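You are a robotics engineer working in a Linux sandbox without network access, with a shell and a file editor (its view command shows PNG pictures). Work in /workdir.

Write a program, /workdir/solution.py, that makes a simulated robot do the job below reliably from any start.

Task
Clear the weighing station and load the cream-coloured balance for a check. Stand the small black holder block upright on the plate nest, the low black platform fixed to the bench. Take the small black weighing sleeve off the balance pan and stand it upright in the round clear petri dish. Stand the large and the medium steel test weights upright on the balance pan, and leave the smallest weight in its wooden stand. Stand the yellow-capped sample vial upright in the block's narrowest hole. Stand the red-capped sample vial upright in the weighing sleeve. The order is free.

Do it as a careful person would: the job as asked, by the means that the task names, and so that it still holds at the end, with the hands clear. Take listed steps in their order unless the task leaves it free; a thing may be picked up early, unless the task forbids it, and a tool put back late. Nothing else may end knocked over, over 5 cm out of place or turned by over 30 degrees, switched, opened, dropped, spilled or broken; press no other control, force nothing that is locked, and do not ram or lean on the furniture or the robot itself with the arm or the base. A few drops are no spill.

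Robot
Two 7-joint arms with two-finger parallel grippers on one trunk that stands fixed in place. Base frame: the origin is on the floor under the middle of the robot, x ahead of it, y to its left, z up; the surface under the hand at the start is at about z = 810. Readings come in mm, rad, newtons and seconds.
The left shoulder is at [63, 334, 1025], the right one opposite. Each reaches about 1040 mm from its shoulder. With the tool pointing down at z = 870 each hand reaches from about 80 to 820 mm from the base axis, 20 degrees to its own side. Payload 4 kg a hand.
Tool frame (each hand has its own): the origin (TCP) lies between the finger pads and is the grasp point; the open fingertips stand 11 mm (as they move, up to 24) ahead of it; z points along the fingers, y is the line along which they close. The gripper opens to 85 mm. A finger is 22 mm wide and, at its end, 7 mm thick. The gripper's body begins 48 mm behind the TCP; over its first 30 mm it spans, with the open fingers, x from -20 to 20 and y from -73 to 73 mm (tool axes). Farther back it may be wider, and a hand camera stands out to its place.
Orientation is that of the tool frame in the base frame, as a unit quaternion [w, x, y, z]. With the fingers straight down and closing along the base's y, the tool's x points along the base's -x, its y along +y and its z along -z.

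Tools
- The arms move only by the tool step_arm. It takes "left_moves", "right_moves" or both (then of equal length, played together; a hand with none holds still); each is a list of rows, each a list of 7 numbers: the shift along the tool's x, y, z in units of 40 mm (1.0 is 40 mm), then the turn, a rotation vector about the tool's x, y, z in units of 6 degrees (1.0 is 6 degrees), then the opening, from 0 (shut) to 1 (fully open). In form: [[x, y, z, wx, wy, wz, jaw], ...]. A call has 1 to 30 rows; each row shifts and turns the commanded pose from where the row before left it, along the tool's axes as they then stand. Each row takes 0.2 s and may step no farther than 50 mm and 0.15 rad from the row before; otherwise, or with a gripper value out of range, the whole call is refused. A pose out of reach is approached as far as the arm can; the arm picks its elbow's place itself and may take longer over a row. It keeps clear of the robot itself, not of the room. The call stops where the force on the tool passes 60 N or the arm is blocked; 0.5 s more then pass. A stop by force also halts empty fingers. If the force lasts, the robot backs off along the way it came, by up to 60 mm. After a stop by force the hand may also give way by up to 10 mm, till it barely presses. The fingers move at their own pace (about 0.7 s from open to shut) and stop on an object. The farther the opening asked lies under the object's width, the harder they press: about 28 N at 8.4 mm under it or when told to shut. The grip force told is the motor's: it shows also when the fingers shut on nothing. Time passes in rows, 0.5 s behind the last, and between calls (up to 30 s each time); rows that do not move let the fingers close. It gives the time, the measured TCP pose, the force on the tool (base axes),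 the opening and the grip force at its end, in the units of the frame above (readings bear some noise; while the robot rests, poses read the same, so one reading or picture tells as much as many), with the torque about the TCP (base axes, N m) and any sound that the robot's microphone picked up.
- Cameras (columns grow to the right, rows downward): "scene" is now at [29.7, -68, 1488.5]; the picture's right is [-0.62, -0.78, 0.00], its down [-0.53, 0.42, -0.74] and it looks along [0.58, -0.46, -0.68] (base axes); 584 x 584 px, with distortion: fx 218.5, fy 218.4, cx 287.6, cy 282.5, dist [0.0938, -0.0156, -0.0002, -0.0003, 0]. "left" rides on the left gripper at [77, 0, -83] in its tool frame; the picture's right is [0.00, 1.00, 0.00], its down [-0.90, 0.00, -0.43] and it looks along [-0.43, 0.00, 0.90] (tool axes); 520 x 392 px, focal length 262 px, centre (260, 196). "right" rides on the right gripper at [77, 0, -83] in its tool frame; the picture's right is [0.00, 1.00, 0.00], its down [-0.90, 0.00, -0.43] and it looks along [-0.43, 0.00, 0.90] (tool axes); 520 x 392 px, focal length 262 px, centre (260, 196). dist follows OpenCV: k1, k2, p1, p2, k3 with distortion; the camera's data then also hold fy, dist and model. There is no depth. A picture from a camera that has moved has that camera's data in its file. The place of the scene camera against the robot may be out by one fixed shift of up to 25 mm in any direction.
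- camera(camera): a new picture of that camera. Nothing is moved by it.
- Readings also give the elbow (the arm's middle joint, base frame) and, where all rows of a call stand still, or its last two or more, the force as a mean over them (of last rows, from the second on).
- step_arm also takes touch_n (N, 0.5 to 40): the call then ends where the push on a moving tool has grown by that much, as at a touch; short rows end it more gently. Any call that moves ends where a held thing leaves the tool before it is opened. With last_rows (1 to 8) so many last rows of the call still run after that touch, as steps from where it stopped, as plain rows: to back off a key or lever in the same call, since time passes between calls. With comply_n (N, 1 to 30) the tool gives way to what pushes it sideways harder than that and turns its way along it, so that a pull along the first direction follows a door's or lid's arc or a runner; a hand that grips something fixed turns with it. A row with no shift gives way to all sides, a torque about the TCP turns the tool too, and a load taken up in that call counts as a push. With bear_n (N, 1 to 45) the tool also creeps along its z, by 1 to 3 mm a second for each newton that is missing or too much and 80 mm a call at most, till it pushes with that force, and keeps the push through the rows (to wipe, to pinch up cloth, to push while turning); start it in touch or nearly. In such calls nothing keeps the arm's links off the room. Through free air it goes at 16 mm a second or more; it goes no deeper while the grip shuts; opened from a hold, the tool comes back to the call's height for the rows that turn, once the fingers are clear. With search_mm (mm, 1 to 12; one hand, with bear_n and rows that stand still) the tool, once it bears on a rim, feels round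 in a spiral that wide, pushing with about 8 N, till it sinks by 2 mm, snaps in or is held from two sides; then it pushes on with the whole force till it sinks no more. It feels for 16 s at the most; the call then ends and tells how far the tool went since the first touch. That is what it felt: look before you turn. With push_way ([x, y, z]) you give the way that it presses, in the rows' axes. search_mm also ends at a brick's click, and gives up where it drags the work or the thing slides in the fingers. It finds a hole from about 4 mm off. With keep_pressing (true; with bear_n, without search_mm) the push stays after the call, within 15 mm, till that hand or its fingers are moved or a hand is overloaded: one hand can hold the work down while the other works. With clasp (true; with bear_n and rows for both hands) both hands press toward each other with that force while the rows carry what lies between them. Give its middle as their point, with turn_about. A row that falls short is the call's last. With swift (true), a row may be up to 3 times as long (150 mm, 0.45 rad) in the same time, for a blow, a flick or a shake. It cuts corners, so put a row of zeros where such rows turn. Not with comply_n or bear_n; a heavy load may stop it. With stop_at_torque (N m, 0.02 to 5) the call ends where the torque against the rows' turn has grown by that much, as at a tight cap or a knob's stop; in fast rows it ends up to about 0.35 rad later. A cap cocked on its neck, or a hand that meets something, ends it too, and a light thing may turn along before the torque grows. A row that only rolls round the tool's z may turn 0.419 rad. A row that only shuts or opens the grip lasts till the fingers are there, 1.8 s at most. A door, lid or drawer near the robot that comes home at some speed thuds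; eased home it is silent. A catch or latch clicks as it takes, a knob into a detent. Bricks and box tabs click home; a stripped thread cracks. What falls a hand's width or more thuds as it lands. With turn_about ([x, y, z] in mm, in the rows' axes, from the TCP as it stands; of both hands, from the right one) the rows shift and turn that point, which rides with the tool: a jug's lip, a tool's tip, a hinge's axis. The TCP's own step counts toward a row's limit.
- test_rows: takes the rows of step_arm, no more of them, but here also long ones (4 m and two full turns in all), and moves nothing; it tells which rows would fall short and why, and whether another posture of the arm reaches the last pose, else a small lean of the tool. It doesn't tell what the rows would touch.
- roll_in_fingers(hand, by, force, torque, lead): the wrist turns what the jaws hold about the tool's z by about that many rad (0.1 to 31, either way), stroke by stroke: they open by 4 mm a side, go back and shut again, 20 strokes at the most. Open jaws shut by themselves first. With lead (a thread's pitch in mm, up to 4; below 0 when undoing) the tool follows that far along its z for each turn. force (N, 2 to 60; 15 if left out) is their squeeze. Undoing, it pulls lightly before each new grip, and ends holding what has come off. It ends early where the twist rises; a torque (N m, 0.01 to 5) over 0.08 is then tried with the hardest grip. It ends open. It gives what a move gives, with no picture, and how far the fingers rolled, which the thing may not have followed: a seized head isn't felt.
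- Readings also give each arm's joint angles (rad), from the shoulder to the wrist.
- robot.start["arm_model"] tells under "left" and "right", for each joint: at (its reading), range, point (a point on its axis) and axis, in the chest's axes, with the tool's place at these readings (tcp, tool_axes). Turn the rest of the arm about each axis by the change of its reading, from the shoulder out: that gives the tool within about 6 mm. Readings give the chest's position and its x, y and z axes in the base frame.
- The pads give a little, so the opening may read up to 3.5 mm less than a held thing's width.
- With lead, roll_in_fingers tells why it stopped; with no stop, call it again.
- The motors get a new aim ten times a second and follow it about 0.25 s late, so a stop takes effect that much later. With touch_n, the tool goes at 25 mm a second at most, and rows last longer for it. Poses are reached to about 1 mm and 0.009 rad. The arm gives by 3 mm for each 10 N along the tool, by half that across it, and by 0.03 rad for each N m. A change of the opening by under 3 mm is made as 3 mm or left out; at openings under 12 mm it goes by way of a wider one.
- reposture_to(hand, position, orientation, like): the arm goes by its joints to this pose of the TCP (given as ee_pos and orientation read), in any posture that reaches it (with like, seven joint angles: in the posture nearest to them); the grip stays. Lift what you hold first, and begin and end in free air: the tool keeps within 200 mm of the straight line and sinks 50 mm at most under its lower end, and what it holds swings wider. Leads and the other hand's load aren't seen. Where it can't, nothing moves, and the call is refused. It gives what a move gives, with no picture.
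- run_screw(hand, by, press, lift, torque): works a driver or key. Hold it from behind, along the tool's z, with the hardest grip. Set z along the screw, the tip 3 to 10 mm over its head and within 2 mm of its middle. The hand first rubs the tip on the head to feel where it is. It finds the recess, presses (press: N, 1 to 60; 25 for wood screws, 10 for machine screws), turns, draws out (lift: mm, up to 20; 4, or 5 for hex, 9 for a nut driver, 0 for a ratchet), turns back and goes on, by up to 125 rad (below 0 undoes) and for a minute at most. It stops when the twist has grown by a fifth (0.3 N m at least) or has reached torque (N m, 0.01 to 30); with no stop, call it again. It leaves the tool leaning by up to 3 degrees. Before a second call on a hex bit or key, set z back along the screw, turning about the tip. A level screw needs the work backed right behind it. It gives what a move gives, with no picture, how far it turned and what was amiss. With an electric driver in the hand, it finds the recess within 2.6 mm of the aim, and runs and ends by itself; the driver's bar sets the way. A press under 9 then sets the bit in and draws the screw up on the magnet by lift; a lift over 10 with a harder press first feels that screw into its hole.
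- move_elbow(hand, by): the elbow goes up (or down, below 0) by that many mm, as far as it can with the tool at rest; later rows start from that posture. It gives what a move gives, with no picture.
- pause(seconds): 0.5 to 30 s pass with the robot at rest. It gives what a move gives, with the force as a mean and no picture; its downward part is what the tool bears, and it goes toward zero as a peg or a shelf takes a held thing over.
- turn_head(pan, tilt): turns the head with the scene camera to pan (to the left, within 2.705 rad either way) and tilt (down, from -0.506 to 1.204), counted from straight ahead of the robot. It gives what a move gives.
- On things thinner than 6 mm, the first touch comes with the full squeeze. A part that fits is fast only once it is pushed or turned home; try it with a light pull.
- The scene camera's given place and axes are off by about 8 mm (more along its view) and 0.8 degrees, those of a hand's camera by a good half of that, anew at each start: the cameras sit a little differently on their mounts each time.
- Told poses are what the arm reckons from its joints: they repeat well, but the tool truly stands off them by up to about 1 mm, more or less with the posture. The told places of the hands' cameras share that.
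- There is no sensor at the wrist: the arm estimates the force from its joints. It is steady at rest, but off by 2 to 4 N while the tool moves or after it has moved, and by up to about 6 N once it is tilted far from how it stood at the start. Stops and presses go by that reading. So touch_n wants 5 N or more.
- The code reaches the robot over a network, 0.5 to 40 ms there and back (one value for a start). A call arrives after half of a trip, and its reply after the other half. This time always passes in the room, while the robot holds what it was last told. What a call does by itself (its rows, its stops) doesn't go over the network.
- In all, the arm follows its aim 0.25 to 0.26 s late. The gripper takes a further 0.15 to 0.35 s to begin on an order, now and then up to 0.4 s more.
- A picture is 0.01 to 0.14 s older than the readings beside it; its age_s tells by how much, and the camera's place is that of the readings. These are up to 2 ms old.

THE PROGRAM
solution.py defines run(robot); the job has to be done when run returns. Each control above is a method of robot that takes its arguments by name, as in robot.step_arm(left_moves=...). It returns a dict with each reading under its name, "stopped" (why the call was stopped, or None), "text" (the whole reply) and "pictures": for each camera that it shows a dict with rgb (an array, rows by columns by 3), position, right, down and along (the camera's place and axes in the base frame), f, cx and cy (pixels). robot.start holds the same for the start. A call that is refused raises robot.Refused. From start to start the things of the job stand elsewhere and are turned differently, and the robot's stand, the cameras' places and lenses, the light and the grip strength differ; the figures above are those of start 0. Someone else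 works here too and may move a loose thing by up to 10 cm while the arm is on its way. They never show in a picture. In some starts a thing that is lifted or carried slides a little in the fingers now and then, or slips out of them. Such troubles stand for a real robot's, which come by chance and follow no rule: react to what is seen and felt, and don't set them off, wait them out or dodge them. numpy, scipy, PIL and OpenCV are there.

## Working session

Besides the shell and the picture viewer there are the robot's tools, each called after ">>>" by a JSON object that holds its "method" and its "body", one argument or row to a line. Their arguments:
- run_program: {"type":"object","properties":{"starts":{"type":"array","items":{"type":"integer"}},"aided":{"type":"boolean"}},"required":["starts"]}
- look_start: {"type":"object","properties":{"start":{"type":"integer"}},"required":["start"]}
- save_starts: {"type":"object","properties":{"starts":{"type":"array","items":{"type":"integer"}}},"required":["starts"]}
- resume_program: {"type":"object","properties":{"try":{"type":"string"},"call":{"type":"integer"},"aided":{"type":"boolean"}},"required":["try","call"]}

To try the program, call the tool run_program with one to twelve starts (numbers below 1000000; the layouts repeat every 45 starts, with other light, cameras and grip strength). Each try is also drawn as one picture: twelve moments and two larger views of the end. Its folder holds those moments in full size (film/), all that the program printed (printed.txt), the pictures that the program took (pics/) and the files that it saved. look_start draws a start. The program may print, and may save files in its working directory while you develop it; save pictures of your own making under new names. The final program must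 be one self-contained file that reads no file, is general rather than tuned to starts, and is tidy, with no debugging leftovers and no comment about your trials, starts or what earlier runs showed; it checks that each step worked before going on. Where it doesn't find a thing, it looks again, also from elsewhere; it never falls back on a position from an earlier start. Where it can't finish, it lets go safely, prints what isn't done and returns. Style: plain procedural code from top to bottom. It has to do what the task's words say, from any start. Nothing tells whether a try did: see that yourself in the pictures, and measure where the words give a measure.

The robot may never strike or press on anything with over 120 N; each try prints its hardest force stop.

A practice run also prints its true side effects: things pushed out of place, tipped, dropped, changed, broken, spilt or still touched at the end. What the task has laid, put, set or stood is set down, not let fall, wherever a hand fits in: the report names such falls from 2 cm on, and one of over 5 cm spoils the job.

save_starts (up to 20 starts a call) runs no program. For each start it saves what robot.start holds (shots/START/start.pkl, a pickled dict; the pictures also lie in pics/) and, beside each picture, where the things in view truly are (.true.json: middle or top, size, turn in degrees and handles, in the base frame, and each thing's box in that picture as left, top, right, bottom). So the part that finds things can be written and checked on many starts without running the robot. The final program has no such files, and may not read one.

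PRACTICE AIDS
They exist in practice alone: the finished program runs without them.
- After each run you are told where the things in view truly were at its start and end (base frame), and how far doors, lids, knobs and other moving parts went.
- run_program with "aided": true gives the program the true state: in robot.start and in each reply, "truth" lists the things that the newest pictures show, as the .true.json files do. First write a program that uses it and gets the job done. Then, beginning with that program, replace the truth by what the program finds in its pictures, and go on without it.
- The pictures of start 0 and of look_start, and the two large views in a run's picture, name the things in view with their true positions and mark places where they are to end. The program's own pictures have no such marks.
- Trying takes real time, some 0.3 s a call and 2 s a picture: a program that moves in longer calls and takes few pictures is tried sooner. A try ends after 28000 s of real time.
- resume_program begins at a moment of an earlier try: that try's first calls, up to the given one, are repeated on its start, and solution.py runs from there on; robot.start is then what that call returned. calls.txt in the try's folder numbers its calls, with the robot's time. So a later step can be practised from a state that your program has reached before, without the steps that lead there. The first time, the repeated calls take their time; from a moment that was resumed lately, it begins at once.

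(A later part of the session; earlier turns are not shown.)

```bash
cd /workdir && ls && ls src dev && wc -l src/*.py && grep -n "dish" src/*.py | head -100
```

```text
dev
old
pics
runs
shots
solution.py
src
start0
dev:
aid.py
ba.py
base.py
bias.py
build.sh
cab.py
crops.py
data.py
dish2.py
dishtest.py
endcheck.py
exp_base.py
exp_hook.py
exp_ins.py
exp_lay.py
exp_peck.py
exp_swap.py
exp_sway.py
explore.py
final_1.py
fing.py
fix.py
forces.py
geo.py
geofit.py
layouts.py
lb.py
lb2.py
lg
lt
lw.pkl
lw.py
lw2.py
lyblock.py
lying.py
lyrect.py
lytest.py
mc.py
mem.py
mont.py
off.py
offplan.py
post.py
poststat.py
rect.py
rival.py
show.py
src_027
src_030
sub.py
sum.sh
trials.sh
wrap.py
wset.py
wtest.py
wtest2.py
wtest3.py

src:
10_head.py
20_room.py
30_plan.py
40_move.py
50_look.py
60_see.py
70_find.py
80_search.py
90_job.py
  127 src/10_head.py
  187 src/20_room.py
  254 src/30_plan.py
  151 src/40_move.py
   69 src/50_look.py
  103 src/60_see.py
  219 src/70_find.py
  226 src/80_search.py
  240 src/90_job.py
 1576 total
src/10_head.py:78:    "dish": dict(radius=44.0, height=14.0),
src/10_head.py:90:HOLDERS = {"sleeve": ("dish", 4.0, 0.0), "red vial": ("sleeve", 3.0, 17.0), "yellow vial": ("block", 25.0, 28.0)}
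src/20_room.py:134:            ring, rounding = (radius - 1, 1.0) if name == "dish" else (0.0, radius)
src/20_room.py:175:    if "dish" in state["things"]:
src/20_room.py:176:        points[apart(points, state["things"]["dish"]["at"]) < 38, 2] = DISH_Z
src/30_plan.py:151:    return name == "dish" or at[2] == PAN_Z and (abs(to_bench(at)[:2] - PAN) < [30, 22]).all()
src/70_find.py:106:    "dish": ring(43.4, 13.4, 32, GREY, THIN) + ring(44.0, 4.0, 16, GREY, THIN),
src/70_find.py:113:AXIS_HEIGHT = {"lying " + name: min(shape["radius"], 11.3) for name, shape in SHAPES.items() if name not in ("block", "dish")}
src/80_search.py:4:LEAST = {"block": 0.25, "filled block": 0.25, "lying block": 0.17, "flat block": 0.17, "dish": 0.16,
src/80_search.py:58:        if "dish" not in (name, other) and other != name:
src/80_search.py:61:    solids, room = (FIXED_SOLIDS[2:], 40) if name == "dish" else (FIXED_SOLIDS[:len(FIXTURES)], 5)
src/80_search.py:68:    step, turns = (2.0 if name == "dish" else 3.0, np.zeros(1)) if outline in ROUND else (4.0, np.arange(0, 360, 15.0))
src/90_job.py:213:    for names in (("dish", "red vial", "sleeve"), ("block", "yellow vial"), ("large weight", "medium weight")):
```

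```bash
cd /workdir && cat src/10_head.py src/80_search.py
```

```text
"""Clear the weighing station and load the balance.

Lengths are in mm and angles in degrees. A pose is (x, y, z, heading, tilt) of the TCP in the base
frame: the hand camera stands toward `heading`, and the fingers point out by `tilt` toward that
side. A sixth number, where there is one, leans the whole hand to its right.
The bench frame has its origin under the middle of the plate nest and x along the nest's long side.
A loose thing is known by the point `at` on the surface under its middle, by its `turn` and by
whether it is `lying` (for the block: on which side); the top of a lying thing points toward `turn`.

The program finds the station and the loose things with the hand cameras. It then carries one thing
at a time, looking again before each grip and after each release. What has moved or slipped out is
sought anew, and in the end everything is checked from two sides.
"""
import cv2
import numpy as np
from scipy.optimize import least_squares
from scipy.spatial.transform import Rotation

SIDE = {"left": 1, "right": -1}
UPPER_ARM, FOREARM, HAND_LENGTH = 420.8, 314.4, 309.5
OPEN = 85.2
HIGH = 1200.0

BENCH_Z, DISH_Z, NEST_Z, BALANCE_Z, PAN_Z = 810.0, 814.0, 839.0, 856.0, 868.0
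PAN = np.array([295.5, 463.0])
NARROW_HOLE = np.array([-12.4, 13.3])

# The station's equipment in the bench frame: x from, x to, y from, y to, bottom, top.
FIXTURES = np.array([
    [-162, 700, -700, 582, 0, BENCH_Z],  # bench and side table
    [-700, -150, -700, 158, 0, BENCH_Z],
    [-64, -19, 436, 476, 0, 821],  # shaker: four feet, rail, body, rack, vials
    [111, 149, 436, 476, 0, 821],
    [-64, -19, 520, 562, 0, 821],
    [111, 149, 520, 562, 0, 821],
    [-43, 131, 451, 461, 0, 821],
    [-43, 131, 459, 542, 0, 905],
    [-27, 101, 449, 537, 898, 930],
    [-21, 95, 455, 531, 898, 951],
    [195, 226, 392, 534, 0, 860],  # balance: front bar, base, pan, tower, display, lugs
    [224, 366, 395, 531, 0, BALANCE_Z],
    [255.5, 335.5, 431, 495, 0, PAN_Z],
    [362, 530, 392, 535, 0, 1040],
    [385, 530, 388, 538, 0, 1105],
    [378, 402, 372, 555, 0, 872],
    [-64, 64, -43, 43, 0, NEST_Z],  # nest and its corner tabs
    [-70, -55, -47, -33, 0, 845],
    [-70, -55, 33, 47, 0, 845],
    [55, 70, -47, -33, 0, 845],
    [55, 70, 33, 47, 0, 845],
    [-27, 7, 81, 153, 0, 935],  # clamp, its jaws and vial, and the vial's cap on the bench
    [-22, 2, 87, 147, 0, 948],
    [-20, 0, 96, 138, 0, 960],
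    [-18, -2, 109, 125, 0, 986],
    [-69, -54, 270, 285, 0, 820],
    [425, 540, -75, 25, 0, 1090],  # plate hotel
    [225, 700, 660, 810, 0, 970],  # barrier posts and belt
    [-620, -268, -132, 68, 0, 900],  # control box and its lugs
    [-272, -252, -112, 30, 0, 815],
    [-51, 80, -288, -199, 0, 826],  # well plates and tube rack
    [-392, -274, -280, -196, 0, 826],
    [-213, -85, -278, -188, 0, 862],
], float)

# The clamp's hoses, the shaker's two leads and the balance's cord: a radius and points along them.
CABLES = [
    (7, [(-18, 155, 850), (-16, 190, 852), (0, 215, 853), (25, 232, 853), (80, 252, 832), (95, 272, 820), (105, 283, 815)]),
    (7, [(-18, 155, 830), (-17, 190, 830), (-4, 210, 824), (20, 230, 816), (42, 251, 813), (85, 275, 813)]),
    (5, [(104, 283, 815), (100, 300, 821), (99, 335, 822), (107, 360, 829), (117, 380, 840), (141, 420, 871), (149, 440, 879),
         (150, 455, 880), (143, 464, 879), (131, 466, 878)]),
    (3.5, [(96, 340, 820), (103, 380, 825), (110, 400, 830), (130, 440, 853), (140, 457, 863), (140, 474, 868), (131, 476, 868)]),
    (10, [(445, 369, 815), (475, 374, 945), (505, 380, 1075)]),
]

# Radius and height of each loose thing, its width in the fingers, and how far over its foot they
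# end: as a rule, and where room is short.
SHAPES = {
    "dish": dict(radius=44.0, height=14.0),
    "block": dict(radius=33.0, height=53.0, width=51.0, grips=(25.0, 36.0)),
    "red vial": dict(radius=7.5, height=46.0, width=15.0, grips=(26.0, 17.0)),
    "yellow vial": dict(radius=7.5, height=46.0, width=15.0, grips=(31.0, 17.0)),
    "large weight": dict(radius=11.0, height=39.0, width=22.0, grips=(8.0, 15.0)),
    "medium weight": dict(radius=9.0, height=30.0, width=18.0, grips=(6.0, 12.0)),
    "sleeve": dict(radius=12.5, height=22.0, width=19.5, grips=(7.0, 12.0)),
}
BLOCK_HALF = np.array([23.0, 25.5])
NARROW, BROAD = 1, 2  # the sides that the block can lie on

# What each thing is to stand in, how far its floor lies over its foot, and how deep it is.
HOLDERS = {"sleeve": ("dish", 4.0, 0.0), "red vial": ("sleeve", 3.0, 17.0), "yellow vial": ("block", 25.0, 28.0)}

state = {}


def wrap(angle, period=360.0):
    return (angle + period / 2) % period - period / 2


def unit(vectors):
    return vectors / np.maximum(np.linalg.norm(vectors, axis=-1, keepdims=True), 1e-9)


def apart(first, second):
    """Level distance between points."""
    return np.linalg.norm(np.asarray(first)[..., :2] - np.asarray(second)[..., :2], axis=-1)


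def turned(points, angle):
    """Points (x, y, ...) turned about the vertical."""
    points = np.array(points, float)
    c, s = np.cos(np.radians(angle)), np.sin(np.radians(angle))
    points[..., :2] = points[..., :2] @ np.array([[c, s], [-s, c]])
    return points


def from_bench(points):
    points = turned(points, state["bench"][2])
    points[..., :2] += state["bench"][:2]
    return points


def to_bench(points):
    points = np.array(points, float)
    points[..., :2] -= state["bench"][:2]
    return turned(points, -state["bench"][2])


# ---------------------------------------------------------------- finding the loose things

# The least score at which an outline counts as seen.
LEAST = {"block": 0.25, "filled block": 0.25, "lying block": 0.17, "flat block": 0.17, "dish": 0.16,
         "large weight": 0.24, "medium weight": 0.24, "lying large weight": 0.24, "lying medium weight": 0.24,
         "sleeve": 0.34, "filled sleeve": 0.38, "lying sleeve": 0.27,
         "red vial": 0.2, "yellow vial": 0.18, "lying red vial": 0.33, "lying yellow vial": 0.33}
SURE, LIKELY = 1.35, 1.08
RIVAL = {"large weight": "medium weight", "medium weight": "large weight"}

# In the bench frame: the corners of the area searched, points that cover it, and places that are easily hidden.
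WORK_AREA = np.array([[-255, -345], [530, 588]])
SURVEY = [(-70, 500), (-40, 330), (-70, 150), (-40, -60), (130, -130), (300, -80), (340, 110), (150, 100),
          (140, 290), (330, 290), (280, 470), (110, 540)]
NOOKS = [(40, 565), (170, 500), (45, 435), (-80, 500), (30, 150), (-50, 120), (140, 380),
         (300, 560), (420, 330), (420, 60), (-190, 50)]


def middle_of(name, thing):
    return corners_of(name, thing).mean(0)


def outline_of(name, thing):
    if thing["lying"]:
        return "flat block" if thing["lying"] == BROAD else "lying " + name
    for vial, (holder, _, depth) in HOLDERS.items():
        inside = state["things"].get(vial)
        if holder == name and depth and inside and not inside["lying"] and apart(inside["at"], thing["at"]) < SHAPES[name]["radius"] - 4:
            return "filled " + name
    return name


def measure(name, thing, views, reach=7, masked=True):
    """How surely the views show the thing near this place (1 is just enough), and where exactly."""
    outline = outline_of(name, thing)
    place, score = best_near(views, outline, np.r_[thing["at"], thing["turn"]], reach, masked)
    return score / LEAST[outline], dict(thing, at=place[:3], turn=place[3])


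def forget(name):
    if name in state["things"]:
        state["lost"][name] = state["things"].pop(name)["at"]


def swap_weights():
    """Give each weight the name of the other, for which it has been taken."""
    for known in (state["things"], state["lost"]):
        known.update({RIVAL[name]: known.pop(name) for name in RIVAL if name in known})


def resting_spots(name, centre, radius, step):
    """A grid of points around the centre on which the thing could rest."""
    offsets = np.arange(-radius, radius + 0.1, step)
    spots = np.column_stack([a.ravel() for a in np.meshgrid(offsets, offsets)])
    spots = spots[apart(spots, [0, 0]) <= radius] + centre[:2]
    spots = surface_under(spots[((to_bench(spots) > WORK_AREA[0]) & (to_bench(spots) < WORK_AREA[1])).all(1)])
    for other, thing in state["things"].items():
        if "dish" not in (name, other) and other != name:
            spots = spots[apart(spots, thing["at"]) > 0.7 * (SHAPES[name]["radius"] + SHAPES[other]["radius"])]
    spots = spots[np.isfinite(spots[:, 2])]
    solids, room = (FIXED_SOLIDS[2:], 40) if name == "dish" else (FIXED_SOLIDS[:len(FIXTURES)], 5)
    return spots[distance_to(solids, spots + [0, 0, 14]) > room] if len(spots) else spots


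def guesses(name, views, centre, radius, lying):
    """The few places around the centre where the thing's outline fits best."""
    outline = "lying " + name if lying else name
    step, turns = (2.0 if name == "dish" else 3.0, np.zeros(1)) if outline in ROUND else (4.0, np.arange(0, 360, 15.0))
    spots = resting_spots(name, centre, radius, step)
    if outline not in OUTLINES or not len(spots):
        return []
    scores = np.array([match(views, outline, np.insert(spots, 3, turn, 1), 0.8 * step) for turn in turns])
    found = []
    for _ in range(5):
        row, column = np.unravel_index(scores.argmax(), scores.shape)
        found.append(dict(at=spots[column], turn=turns[row], lying=lying))
        scores[np.ix_(abs(wrap(turns - turns[row])) < 40, apart(spots, spots[column]) < 15)] = -1
    return found


def judge(name, thing, views, reach):
    """As measure, but the thing may turn out to rest otherwise, and a weight is less sure where it looks more like something else."""
    sureness, thing = measure(name, thing, views, reach)
    others = []
    if name in RIVAL and not thing["lying"] and sureness < 2:
        others = guesses(name, views, thing["at"], 16, True)[:3]
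    if name == "block" and thing["lying"] and sureness > 0.8:
        others = [dict(thing, lying=side, turn=thing["turn"] + turn) for side, turn in ((NARROW, 0), (NARROW, 90), (BROAD, 0))]
    options = [(sureness, thing)] + [measure(name, other, views, 3) for other in others]
    sureness, thing = max(options, key=lambda option: option[0] + 0.5 * (option[1]["lying"] and option[0] > 1.15))
    if name in RIVAL and sureness > 0.85:
        alike = ["red vial", "yellow vial"] + [RIVAL[name]] * (RIVAL[name] not in state["things"])
        sureness -= 2 * max(max(measure(other, thing, views, 5)[0] for other in alike) - sureness, 0)
    return sureness, thing


def track(name, views, test=measure):
    """Update a standing thing's place from the views, or count it as lost if they don't show it standing there."""
    sureness, thing = test(name, state["things"][name], views, 7)
    if sureness < 1 or thing["lying"]:
        forget(name)
        return False
    state["things"][name] = thing
    return True


def still_there(name, views):
    """Whether a thing is where it was, as far as the newest view can show; a standing one's place is updated."""
    thing = state["things"][name]
    if hidden(camera_of(views[-1])[0], middle_of(name, thing)):
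        return True
    if thing["lying"]:
        return measure(name, thing, views[-1:], 3)[0] > 0.5
    return track(name, views[-1:]) and track(name, views)


def top_of_lying_block(thing):
    """The block with its turn toward the side that shows its holes, or else toward one that can't be seen."""
    options = []
    for turn in thing["turn"] + np.arange(0, 360, 90):
        views = look_at(middle_of("block", thing), 190, side=turn)
        views = [view for view in views if unit(camera_of(view)[0] - thing["at"]) @ turned([1, 0, 0], turn) > 0.3]
        scores = [best_near(views, f"block end {quarters}", np.r_[thing["at"], turn], 2)[1] - 0.25 for quarters in range(4) if views]
        options.append((max(scores, default=0), turn))
    return dict(thing, turn=max(options)[1])


def accept(name, thing):
    state["things"][name] = top_of_lying_block(thing) if name == "block" and thing["lying"] else thing
    del state["lost"][name]


def identify(name, views, centre, radius, postures=(False, True)):
    """Seek a thing around the centre in the views, and take a closer look at what seems to be it."""
    things = state["things"]
    options = [thing for lying in postures for thing in guesses(name, views, centre, radius, lying)]
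    if "vial" in name and HOLDERS[name][0] in things:
        options.append(dict(at=seat(name), turn=0.0, lying=False))
    if name == "sleeve" and "red vial" in things:
        options.append(dict(things["red vial"], at=surface_under(things["red vial"]["at"][None])[0]))
    options = sorted((judge(name, thing, views, 3) for thing in options), key=lambda option: -option[0])
    doubts = state["doubts"].setdefault(name, [])
    fresh = [(first, thing) for first, thing in options if first > 1.5 or all(apart(thing["at"], old["at"]) > 10 for _, old in doubts)]
    for first, thing in [option for option in fresh if option[0] > 0.85][:2]:
        sureness, closer = first, []
        for _ in range(2):
            if (1 < sureness < 1.6) if closer else (sureness < 2 or thing["lying"] or name in RIVAL):
                closer += look_at(middle_of(name, thing), 170, 2, closer)
                sureness, thing = judge(name, thing, closer or views, 7)
        if sureness > SURE:
            return accept(name, thing)
        if first > 1.5:  # it may have been moved just now
            state["lost"][name] = thing["at"]
        doubts.append((sureness, thing))


def missing():
    return [name for name in SHAPES if name in state["lost"]]


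def search_around(point, names):
    views = look_at(point, 260, 2)
    for name in names:
        identify(name, views, point, 150)
    return views


def survey():
    return [view for x, y in SURVEY for view in look_at(from_bench([x, y, BENCH_Z + 20]), 300)]


def identify_all(views, postures):
    for name in missing():
        identify(name, views, from_bench(WORK_AREA.mean(0)), 620, postures)


def find_lost():
    """Look for lost things where they were last, then all over the bench and into every nook; in the end take the likeliest."""
    sought, lost = [], state["lost"]
    while any(name not in sought and lost[name] is not None for name in missing()):
        name = next(name for name in missing() if name not in sought and lost[name] is not None)
        point = lost[name] + [0, 0, 15]
        neighbours = [other for other, thing in state["things"].items() if apart(thing["at"], point) < 140 and other not in sought]
        views = search_around(point, [name])
        for other in neighbours if views else []:
            track(other, views)
        sought.append(name)
    if missing():
        identify_all(survey(), (False, True))
    for x, y in NOOKS + SURVEY:
        if missing():
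            search_around(from_bench([x, y, BENCH_Z + 20]), missing())
    for name in missing():
        sureness, thing = max(state["doubts"].get(name, []), key=lambda doubt: doubt[0], default=(0, None))
        if sureness > LIKELY:
            accept(name, thing)
    lost.clear()
    state["doubts"].clear()


def find_bench():
    """Find the station from above with one hand's camera, and with the other's if that fails."""
    views = []
    for hand in ("right", "left") if state["robot"].start["head pan, tilt"][0] < 0.3 else ("left", "right"):
        state["parked"][hand] = False
        for direction in (45, 5, -35):
            swing(hand, high_pose(hand, direction * SIDE[hand], 620, 40))
            views.append(look(hand))
        calibrate(hand)
        state["bench"], score = fit_bench(views)
        if score > 0.24:
            return True
        park(hand)
    return False


def find_everything():
    views = survey()
    for hand in SIDE:
        calibrate(hand)
    place, _ = climb(views, "bench", np.insert(state["bench"], 2, 0), [1.6, 1.6, 0, 0.2])
    state["bench"] = place[[0, 1, 3]]
    identify_all(views, (False,))
    find_lost()
```

```bash
cd /workdir && cat src/70_find.py src/60_see.py src/50_look.py
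```

```text
# ---------------------------------------------------------------- outlines and matching them to pictures

GREY, RED, YELLOW, GLEAM = 0, 1, 2, 3
DARKER, EITHER, LIGHTER, THIN, GLINT, PLAIN = -1, 0, 1, 2, 3, 4


def ring(radius, z, count, layer, inside, centre=(0, 0), arc=180, middle=0, facing=np.nan):
    """Outline rows: a point, its outward normal, the layer, the look of the inner side, a breadth, and the side that shows it."""
    angles = np.radians(middle + arc * ((np.arange(count) + 0.5) * 2 / count - 1))
    return [[centre[0] + radius * c, centre[1] + radius * s, z, c, s, 0, layer, inside, 0, facing]
            for c, s in zip(np.cos(angles), np.sin(angles))]


def edge(start, end, z, count, layer, inside, breadth=0.0, one_sided=False):
    """A straight outline with its inner side on the left."""
    dx, dy = unit(np.subtract(end, start))
    facing = np.arctan2(-dx, dy) if one_sided else np.nan
    return [[*point, z, dy, -dx, 0, layer, inside, breadth, facing] for point in np.linspace(start, end, 2 * count + 1)[1::2]]


def box(x0, x1, y0, y1, *look):
    corners = [(x0, y0), (x1, y0), (x1, y1), (x0, y1), (x0, y0)]
    return [row for start, end in zip(corners, corners[1:]) for row in edge(start, end, *look)]


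def flanks(radius, low, high, count, layer, inside):
    """The two sides of an upright cylinder that is seen from +x."""
    return [[0, side * radius, z, 0, side, 0, layer, inside, 0, 0] for z in np.linspace(low, high, count) for side in (-1, 1)]


def sides(radius, start, end, *look):
    """The two sides of a cylinder that lies along x and is seen from +z."""
    return edge((start, -radius), (end, -radius), 0, *look) + edge((end, radius), (start, radius), 0, *look)


def hoop(radius, x, outward, count, layer, inside, breadth=0.0, arc=(5, 40)):
    """Two near parts of a circle round that cylinder."""
    return [[x, side * radius * np.sin(angle), radius * np.cos(angle), outward, 0, 0, layer, inside, breadth, np.nan]
            for angle in np.radians(np.linspace(*arc, count)) for side in (-1, 1)]


def vial_outline(colour):
    rows = ring(3.2, 46, 10, colour, DARKER) + ring(6.6, 46, 12, colour, LIGHTER, arc=100, middle=180) + ring(6.6, 40.4, 7, colour, LIGHTER, arc=75)
    return rows + (ring(3.2, 46, 6, GREY, LIGHTER) if colour == RED else ring(6.6, 46, 12, GREY, LIGHTER))


def weight_outline(radius, height):
    return (ring(0.88 * radius, 0.955 * height, 18, GREY, GLINT, arc=125, middle=180)
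            + ring(0.88 * radius, 0.955 * height, 6, GREY, EITHER, arc=55) + ring(0.98 * radius, 0.71 * height, 8, GREY, GLINT, arc=80)
            + ring(radius, 0, 6, GREY, DARKER, arc=80, facing=0) + flanks(radius, 2, 0.5 * height, 4, GREY, DARKER))


def lying_vial_outline(colour):
    return (sides(6.6, 17, 22.5, 4, colour, LIGHTER) + hoop(6.6, 16.5, -1, 3, colour, LIGHTER) + hoop(6.6, 23, 1, 2, colour, LIGHTER)
            + sides(7.3, -19, 2, 5, GREY, LIGHTER) + hoop(7.5, -19, 1, 2, colour, LIGHTER))


def lying_weight_outline(radius, height):
    return (sides(0.65 * radius, -0.5 * height, 0.24 * height, 3, GLEAM, GLINT, 0.6 * radius)
            + hoop(radius, -0.51 * height, -1, 4, GLEAM, LIGHTER, 1.2, (5, 50)) + hoop(radius, 0.255 * height, 1, 3, GLEAM, LIGHTER, 1.5, (32, 55))
            + sides(0.35 * radius, 0.28 * height, 0.35 * height, 2, GLEAM, LIGHTER, 2)
            + hoop(0.75 * radius, 0.37 * height, -1, 2, GLEAM, LIGHTER, 1.5, (35, 55)) + hoop(0.75 * radius, 0.5 * height, 1, 3, GLEAM, LIGHTER, 1.5))


def block_outline(narrow_hole):
    """The top of the block, with the given look of its narrow hole."""
    return (ring(10.8, 51.0, 16, GREY, DARKER, (7.5, -7.2)) + ring(4.1, 51.0, 8, GREY, DARKER, (14.0, 14.8))
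            + ring(4.1, 51.0, 8, GREY, DARKER, (-12.7, -13.4)) + narrow_hole + box(-22.8, 22.8, -25.3, 25.3, 52.0, 6, GREY, EITHER))


def lying_block_outline(half_width, top):
    rim = (-26.3, 26.3, -half_width, half_width)
    return (box(*rim, top, 6, GREY, EITHER) + box(*rim, top, 4, GREY, LIGHTER, 0, True) + box(*rim, 0, 4, GREY, DARKER, 0, True)
            + box(-13, 13, -13, 13, top, 2, GREY, PLAIN, 9))


def block_end_outline(quarters):
    """The holes of a block that lies with its top toward +x, rolled by so many quarter turns."""
    rows = np.array(block_outline(ring(8.0, 51.0, 14, GREY, DARKER, NARROW_HOLE))[:46])
    rows[:, :3] = turned(rows[:, :3], 90 * quarters)[:, ::-1] * [1, 1, -1] + [-26.5, 0, BLOCK_HALF[quarters % 2]]
    rows[:, 3:6], rows[:, 9] = turned(rows[:, 3:6], 90 * quarters)[:, ::-1] * [1, 1, -1], 0
    return rows


OUTLINES = {name: np.array(rows, np.float32) for name, rows in {
    "block": block_outline(ring(8.0, 51.0, 14, GREY, DARKER, NARROW_HOLE)),
    "filled block": block_outline(ring(3.2, 71, 7, YELLOW, DARKER, NARROW_HOLE) + ring(6.6, 71, 12, YELLOW, LIGHTER, NARROW_HOLE)),
    "lying block": lying_block_outline(22.8, 50.5),
    "flat block": lying_block_outline(25.3, 45.5),
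    **{f"block end {quarters}": block_end_outline(quarters) for quarters in range(4)},
    "sleeve": (ring(8.6, 21.2, 24, GREY, DARKER) + ring(12.3, 0.5, 12, GREY, EITHER, arc=110)
               + flanks(9.75, 8, 18, 3, GREY, DARKER)),
    "filled sleeve": (ring(8.2, 22, 10, GREY, LIGHTER, arc=60) + ring(12.3, 0.5, 12, GREY, EITHER, arc=100)
                      + flanks(9.75, 6, 20, 5, GREY, DARKER)),
    "large weight": weight_outline(11, 39),
    "medium weight": weight_outline(9, 30),
    "yellow vial": vial_outline(YELLOW),
    "red vial": vial_outline(RED),
    "lying sleeve": (sides(9.75, -6.5, 11, 5, GREY, DARKER) + sides(12.3, -10.5, -8.5, 3, GREY, DARKER) + sides(5.5, -5, 9, 3, GREY, LIGHTER, 3)
                     + hoop(9.75, 11, 1, 3, GREY, EITHER, arc=(10, 65)) + hoop(12.3, -11, -1, 3, GREY, EITHER, arc=(10, 65))
                     + hoop(11.8, -8.2, 1, 3, GREY, DARKER, arc=(72, 88)) + hoop(9.75, 2, 1, 5, GREY, PLAIN, 4, (5, 60))),
    "lying large weight": lying_weight_outline(11, 39),
    "lying medium weight": lying_weight_outline(9, 30),
    "lying yellow vial": lying_vial_outline(YELLOW),
    "lying red vial": lying_vial_outline(RED),
    "dish": ring(43.4, 13.4, 32, GREY, THIN) + ring(44.0, 4.0, 16, GREY, THIN),
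    "bench": (box(109, 214, -295, -190, BENCH_Z, 5, YELLOW, LIGHTER) + box(118, 205, -286, -199, BENCH_Z, 5, YELLOW, DARKER)
              + box(255.5, 335.5, 431, 495, PAN_Z, 4, GREY, DARKER)
              + edge((226, 397), (360, 397), 856, 8, GREY, LIGHTER) + edge((360, 531), (226, 531), 856, 8, GREY, LIGHTER)
              + ring(6, NEST_Z, 6, GREY, LIGHTER, (14, 14)) + ring(6, NEST_Z, 6, GREY, LIGHTER, (-14, -14))),
}.items()}
ROUND = [name for name in OUTLINES if name != "bench" and "block" not in name and "lying" not in name]
AXIS_HEIGHT = {"lying " + name: min(shape["radius"], 11.3) for name, shape in SHAPES.items() if name not in ("block", "dish")}


def outline_axes(name, turns, rays):
    """The outline's axes at each place; that of a round thing is turned about its own axis to face the camera."""
    x = unit(rays * [1, 1, 0]) if name in ROUND else axes_of(turns, 0)[..., 0]
    z = unit(rays - x * (rays * x).sum(1, keepdims=True)) if name in AXIS_HEIGHT else 0 * x + [0, 0, 1]
    return np.stack([x, np.cross(z, x), z], -1)


def match(views, name, places, spread=0.0, masked=True):
    """How well the outline fits the pictures at each place (x, y, z, turn): about 0 for not at all, 1 at best."""
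    outline = OUTLINES[name]
    layer, inside, breadth, facing = outline[:, 6:].T
    count, places = len(outline), places + [0, 0, AXIS_HEIGHT.get(name, 0), 0]
    total, support = np.zeros(len(places)), np.zeros(len(places))
    for view in views:
        eye, axes = camera_of(view)
        tops = places[:, :3] + [0, 0, outline[:, 2].max()]
        depth = (tops - eye) @ axes[:, 2]
        rows = np.arange(len(places))
        if name != "bench":
            uv = pixels(view, eye, axes, tops)
            rows = rows[(depth > 60) & (abs(uv - view["centre"]) < view["centre"] + 10).all(1)]
            rows = rows[~hidden(eye, tops[rows])]
        else:
            depth = np.full(len(places), 1.15 * (eye[2] - BENCH_Z))
        if not len(rows):
            continue
        blur = np.clip(0.55 * spread * view["f"] / np.median(depth[rows]), 0.5, 4)
        layers = cv2.GaussianBlur(layers_of(view), (0, 0), blur)
        for chunk in np.array_split(rows, 1 + len(rows) // 1000):
            ray = eye - places[chunk, :3]
            own = outline_axes(name, places[chunk, 3], ray)
            basis = (axes.T @ own).astype(np.float32)
            middle = basis @ outline[:, :3].T - (ray @ axes)[:, :, None].astype(np.float32)
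            reach = np.maximum(spread, 1.2 * depth[chunk] / view["f"]).astype(np.float32)
            outward = basis @ outline[:, 3:6].T * np.maximum(reach[:, None, None], breadth)
            seen = np.concatenate([middle - outward, middle + outward, middle], 2)
            u, v = (np.float32(view["centre"][i]) + np.float32(view["f"]) * seen[:, i] / np.maximum(seen[:, 2], 1) for i in (0, 1))
            values = cv2.remap(layers, u, v, cv2.INTER_LINEAR)[:, np.arange(3 * count), np.tile(layer, 3).astype(int)]
            inner, outer, on = values[:, :count], values[:, count:2 * count], values[:, 2 * count:]
            step = np.select([inside == THIN, inside == GLINT, inside == EITHER, inside == PLAIN],
                             [3 * abs(on - (inner + outer) / 2) - abs(inner - outer) / 2, np.maximum(inner, on) - outer,
                              abs(inner - outer), 0.06 - abs(inner - on) - abs(outer - on)],
                             inside * (inner - outer))
            area = open_area(view) if masked else np.ones_like(open_area(view))
            free = cv2.remap(area, u[:, count:2 * count].copy(), v[:, count:2 * count].copy(), cv2.INTER_NEAREST)
            slant = (ray[:, None] @ own)[:, 0, :2] @ [np.cos(facing), np.sin(facing)] / abs(ray[:, 2:])
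            shown = free * np.where(np.isnan(facing), 1, np.clip((slant - 0.1) / 0.25, 0, 1))
            total[chunk] += (shown * step / (abs(step) + 0.2)).sum(1) / count
            support[chunk] += shown.sum(1) / count
    return total / (support + 0.25)


def climb(views, name, place, steps, masked=True):
    """Improve a place by trying its neighbours at ever smaller distances; `steps` are the first ones."""
    steps = np.array(steps, float)
    offsets = np.array(np.meshgrid(*[[-2, -1, 0, 1, 2] if step else [0] for step in steps])).reshape(4, -1).T
    while True:
        places = place + offsets * steps
        scores = match(views, name, places, 0.8 * steps[0], masked)
        place = places[scores.argmax()]
        if steps[0] < 0.15:
            return place, scores.max()
        steps /= 2


def best_near(views, name, place, reach, masked=True):
    """The best place within `reach` of the given one, and its score."""
    offsets = np.arange(-reach, reach + 0.1, 1.0)
    turns = [0] if name in ROUND else np.arange(-9, 10, 3.0)
    places = place + np.array(np.meshgrid(offsets, offsets, [0], turns)).reshape(4, -1).T
    best = places[match(views, name, places, 0.8, masked).argmax()]
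    return climb(views, name, best, [0.5, 0.5, 0, 0 if name in ROUND else 1.5], masked)


def find_tape(views):
    """The middle and the turn of the square of yellow tape, from a plan of the bench top."""
    x, y = np.meshgrid(np.arange(0, 1600, 3.0), np.arange(-1400, 1400, 3.0))
    floor = np.dstack([x, y, np.full_like(x, BENCH_Z)])
    total, support = 0, 0.3
    for view in views:
        uv = pixels(view, *camera_of(view), floor)
        yellow = cv2.morphologyEx(cv2.GaussianBlur(layers_of(view)[..., YELLOW], (0, 0), 0.8), cv2.MORPH_TOPHAT, np.ones((15, 15)))
        free = sample(open_area(view), uv)
        total, support = total + free * np.minimum(sample(yellow, uv), 0.35), support + free
    plan, best = (total / support).astype(np.float32), (-np.inf, None)
    cells = np.dstack(np.meshgrid(*[np.arange(-90, 91, 3.0)] * 2))
    for turn in np.arange(0, 90, 3.0):
        out = abs(abs(turned(cells, -turn)).max(-1) - 48)
        kernel = (out < 4) / (out < 4).sum() - (abs(out - 12) < 4) / (abs(out - 12) < 4).sum()
        _, score, _, (column, row) = cv2.minMaxLoc(cv2.filter2D(plan, -1, kernel))
        if score > best[0]:
            best = (score, np.array([x[row, column], y[row, column], turn]))
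    return best[1]


def fit_bench(views):
    """The bench frame (x, y, turn) that fits the pictures best, and its score."""
    tape = find_tape(views)
    turns = (tape[2] + np.arange(0, 360, 90)[:, None] + np.arange(-5, 5.1, 0.4)).ravel()
    places = np.array([[*(tape[:2] - turned([161.5, -242.5], turn)), 0, turn] for turn in turns])
    place, score = climb(views, "bench", places[match(views, "bench", places, 4).argmax()], [2.4, 2.4, 0, 0.3])
    return np.array([place[0], place[1], wrap(place[3])]), score


# ---------------------------------------------------------------- the cameras

# The fingers' edges are rounded, which makes the camera seem to sit off its place by this much.
EDGE_OFFSET = np.array([-0.2, 0.0, 1.0, 0.28, 0.0, 0.0])


def mounted(shift):
    """Place and axes of a hand camera in the tool frame, for a small error of its mount."""
    return MOUNT_AT + MOUNT_AXES @ shift[:3], MOUNT_AXES @ Rotation.from_rotvec(np.radians(shift[3:])).as_matrix()


def camera_of(view):
    at, axes = mounted(state["mount"][view["hand"]])
    return view["at"] + view["axes"] @ at, view["axes"] @ axes


def pixels(view, eye, axes, points):
    seen = (points - eye) @ axes
    return view["centre"] + view["f"] * seen[..., :2] / np.maximum(seen[..., 2:], 1)


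def sample(image, uv):
    uv = np.asarray(uv, np.float32)
    return cv2.remap(image, uv[..., 0], uv[..., 1], cv2.INTER_LINEAR)


def finger_edges():
    """Points on the edges of the open fingers, the edges' directions and the sign of their contrast."""
    y, tip, rows = OPEN / 2, 9.5, []
    edges = [((11, y + 1.3, tip - 6), (11, y + 1.3, tip - 35), 16, 1),
             ((11, y + 6.46, tip - 8), (11, y + 6.46, tip - 35), 16, -1),
             ((11, y + 2.3, tip - 3), (11, y + 5.5, tip - 3), 5, 0),
             ((11, y + 2.3, tip - 37), (11, y + 5.5, tip - 37), 5, 1),
             ((-11, y, tip - 6), (-11, y, tip - 33), 12, -1),
             ((6, y, tip), (-6, y, tip), 6, -1)]
    for side in (-1, 1):
        for start, end, count, sign in edges:
            points = np.linspace(start, end, count) * [1, side, 1]
            rows += [[*point, *unit(points[-1] - points[0]), sign * side] for point in points]
    rows = np.array(rows)
    return rows[:, :3], rows[:, 3:6], rows[:, 6]


def calibrate(hand):
    """Find how the camera sits on its mount from the open fingers in its pictures."""
    views = state["finger views"][hand]
    grey = cv2.GaussianBlur(np.mean([view["rgb"].mean(2) for view in views], 0).astype(np.float32), (0, 0), 0.7)
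    points, tangents, signs = finger_edges()

    def seen(shift, offset=0.0):
        return pixels(views[0], *mounted(shift), points + offset)

    def normals(shift):
        return unit(seen(shift, tangents) - seen(shift))[:, ::-1] * [1, -1]

    shift = np.zeros(6)
    grid = np.mgrid[-11:12, -11:12, -16:17:1.5].reshape(3, -1).T
    uv, soft = seen(shift, -(grid @ MOUNT_AXES.T)[:, None]), cv2.GaussianBlur(np.log(grey + 10), (0, 0), 1.2)
    slope = sample(soft, uv + normals(shift)) - sample(soft, uv - normals(shift))
    shift[:3] = grid[np.tanh(slope * signs / 0.08).sum(1).argmax()]
    for reach in (3, 2, 1.5):
        offsets, normal = np.arange(-reach, reach + 0.01, 0.1), normals(shift)
        uv = seen(shift)[:, None] + normal[:, None] * offsets[:, None]
        rise = sample(grey, uv + 0.7 * normal[:, None]) - sample(grey, uv - 0.7 * normal[:, None])
        rise = cv2.GaussianBlur(np.where(signs[:, None] == 0, abs(rise), rise * signs[:, None]), (0, 0), 3, sigmaY=0.01)
        peak = rise.argmax(1)
        found = uv[np.arange(len(uv)), peak]
        weight = np.clip(rise.max(1) / 20, 0, 1) * (peak > 0) * (peak < len(offsets) - 1)
        shift = least_squares(lambda s: np.r_[weight * ((seen(s) - found) * normal).sum(1), 0.3 * s[3:]],
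                              shift, loss="cauchy", f_scale=0.3).x
    state["mount"][hand] = shift + EDGE_OFFSET


def open_area(view):
    """1 where the picture shows the room, 0 where it shows the fingers or what they hold."""
    if "open" not in view:
        eye, axes = mounted(state["mount"][view["hand"]])
        y, tip = view["gap"] / 2, fingertip(view["gap"])
        parts = [((-11.5, 11.5), (y - 0.5, y + 7.5), (tip - 0.5, tip - 40)),
                 ((-12, 12), (y + 5, y + 13), (tip - 20, tip - 40)),
                 ((-15, 15), (y - 2, y + 20), (tip - 38, tip - 60)),
                 ((-15, 15), (y + 10, y + 33), (tip - 46, tip - 70)),
                 ((-20, 20), (0, 40), (-42, -75))]
        bodies = [np.array(np.meshgrid(*part)).reshape(3, -1).T * [1, side, 1] for part in parts for side in (-1, 1)]
        if view["load"] is not None:
            bodies.append(view["load"] + 0.15 * (view["load"] - view["load"].mean(0)))
        area = np.ones(view["rgb"].shape[:2], np.float32)
        for body in bodies:
            cv2.fillConvexPoly(area, cv2.convexHull(np.round(pixels(view, eye, axes, body)).astype(np.int32)), 0)
        area[:2], area[-2:], area[:, :2], area[:, -2:] = 0, 0, 0, 0
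        view["open"] = area
    return view["open"]


def layers_of(view):
    """Brightness, redness and yellowness as logarithms, so that light and colour cast matter little; and plain brightness."""
    if "layers" not in view:
        red, green, blue = np.moveaxis(np.log(view["rgb"].astype(np.float32) + 25), 2, 0)
        grey = view["rgb"].mean(2, dtype=np.float32)
        view["layers"] = np.dstack([np.log(grey + 10), red - 1.3 * green + 0.3 * blue, 1.5 * green - blue - 0.5 * red, grey / 300])
    return view["layers"]


# ---------------------------------------------------------------- taking pictures

PITCH = np.radians(25.5)
MOUNT_AT = np.array([77.0, 0.0, -83.5])
MOUNT_AXES = np.array([[0, 1, 0], [-np.cos(PITCH), 0, -np.sin(PITCH)], [-np.sin(PITCH), 0, np.cos(PITCH)]]).T


def view_of(hand, picture):
    """A hand camera's picture, with the place of the resting tool when it was taken."""
    at, axes = tool_frame(hand)
    view = dict(hand=hand, rgb=np.asarray(picture["rgb"]), f=picture["f"], centre=np.array([picture["cx"], picture["cy"]]),
                at=at, axes=axes, gap=finger_gap(hand), load=load_of(hand))
    if view["gap"] > OPEN - 0.6 and len(state["finger views"][hand]) < 20:
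        state["finger views"][hand].append(view)
    return view


def look(hand):
    command("pause", seconds=0.5)
    return view_of(hand, state["robot"].camera(camera=hand)["pictures"][hand])


def hidden(eyes, points):
    """Whether tall equipment stands between the eyes and the points."""
    start = to_bench(points)
    ray = to_bench(eyes) - start
    ray = np.where(abs(ray) < 1e-6, 1e-6, ray)
    blocked = np.zeros(ray.shape[:-1], bool)
    for x0, x1, y0, y1, bottom, top in FIXTURES[(FIXTURES[:, 5] > 855) & (FIXTURES[:, 2] < 600)]:
        low, high = ([x0 + 2, y0 + 2, bottom] - start) / ray, ([x1 - 2, y1 - 2, top - 3] - start) / ray
        blocked |= np.maximum(np.minimum(low, high).max(-1), 0) < np.minimum(np.maximum(low, high).min(-1), 1)
    return blocked


def viewpoint(point, distance, earlier, side):
    """A hand and a pose from which the camera sees the point well: not as the `earlier` views did, or low from one side."""
    best = (np.inf, None, None)
    for hand in SIDE:
        swivel, tilt, far = (a.ravel() for a in np.meshgrid(np.arange(-105, 106, 15.0), np.arange(-15, 76, 7.5), [1, 1.25, 1.6]))
        heading = bearing(hand, point) + swivel
        axes = axes_of(heading, tilt)
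        eyes = point - distance * far[:, None] * (axes @ MOUNT_AXES @ unit(np.array([0, -0.1, 1])))
        poses = unwound(hand, np.column_stack([eyes - axes @ MOUNT_AT, heading, tilt]))
        hard = strain(hand, poses)
        cost = (hard / 0.7) ** 2 + ((tilt - 22) / 35) ** 2 + (swivel / 100) ** 2 + 2 * (far - 1)
        cost += 0.8 * state["parked"][hand] + 100 * (hard > 0.85) + 100 * (poses[:, 2] < 905)
        cost += 100 * (clearance(hand, poses, OPEN) < 25)
        for offset in ([0, 0, 0], [7, 7, 0], [7, -7, 0], [-7, 7, 0], [-7, -7, 0]):
            cost += 3 * hidden(eyes, point + offset)
        for view in earlier:
            cost += 3 * (np.linalg.norm(unit(eyes - point) - unit(camera_of(view)[0] - point), axis=1) < 0.35)
        if side is not None:
            cost += 10 * np.linalg.norm(unit(eyes - point) - turned([0.7, 0, 0.7], side), axis=1)
        if cost.min() < best[0]:
            best = (cost.min(), hand, poses[cost.argmin()])
    return best[1:] if best[0] < 100 else (None, None)


def look_at(point, distance, count=1, earlier=(), side=None):
    """Up to `count` views of a point, each from another side."""
    views = []
    for _ in range(count):
        hand, pose = viewpoint(np.asarray(point, float), distance, [*earlier, *views], side)
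        if hand and travel(hand, pose):
            set_fingers(hand, OPEN)
            views.append(look(hand))
    return views
```

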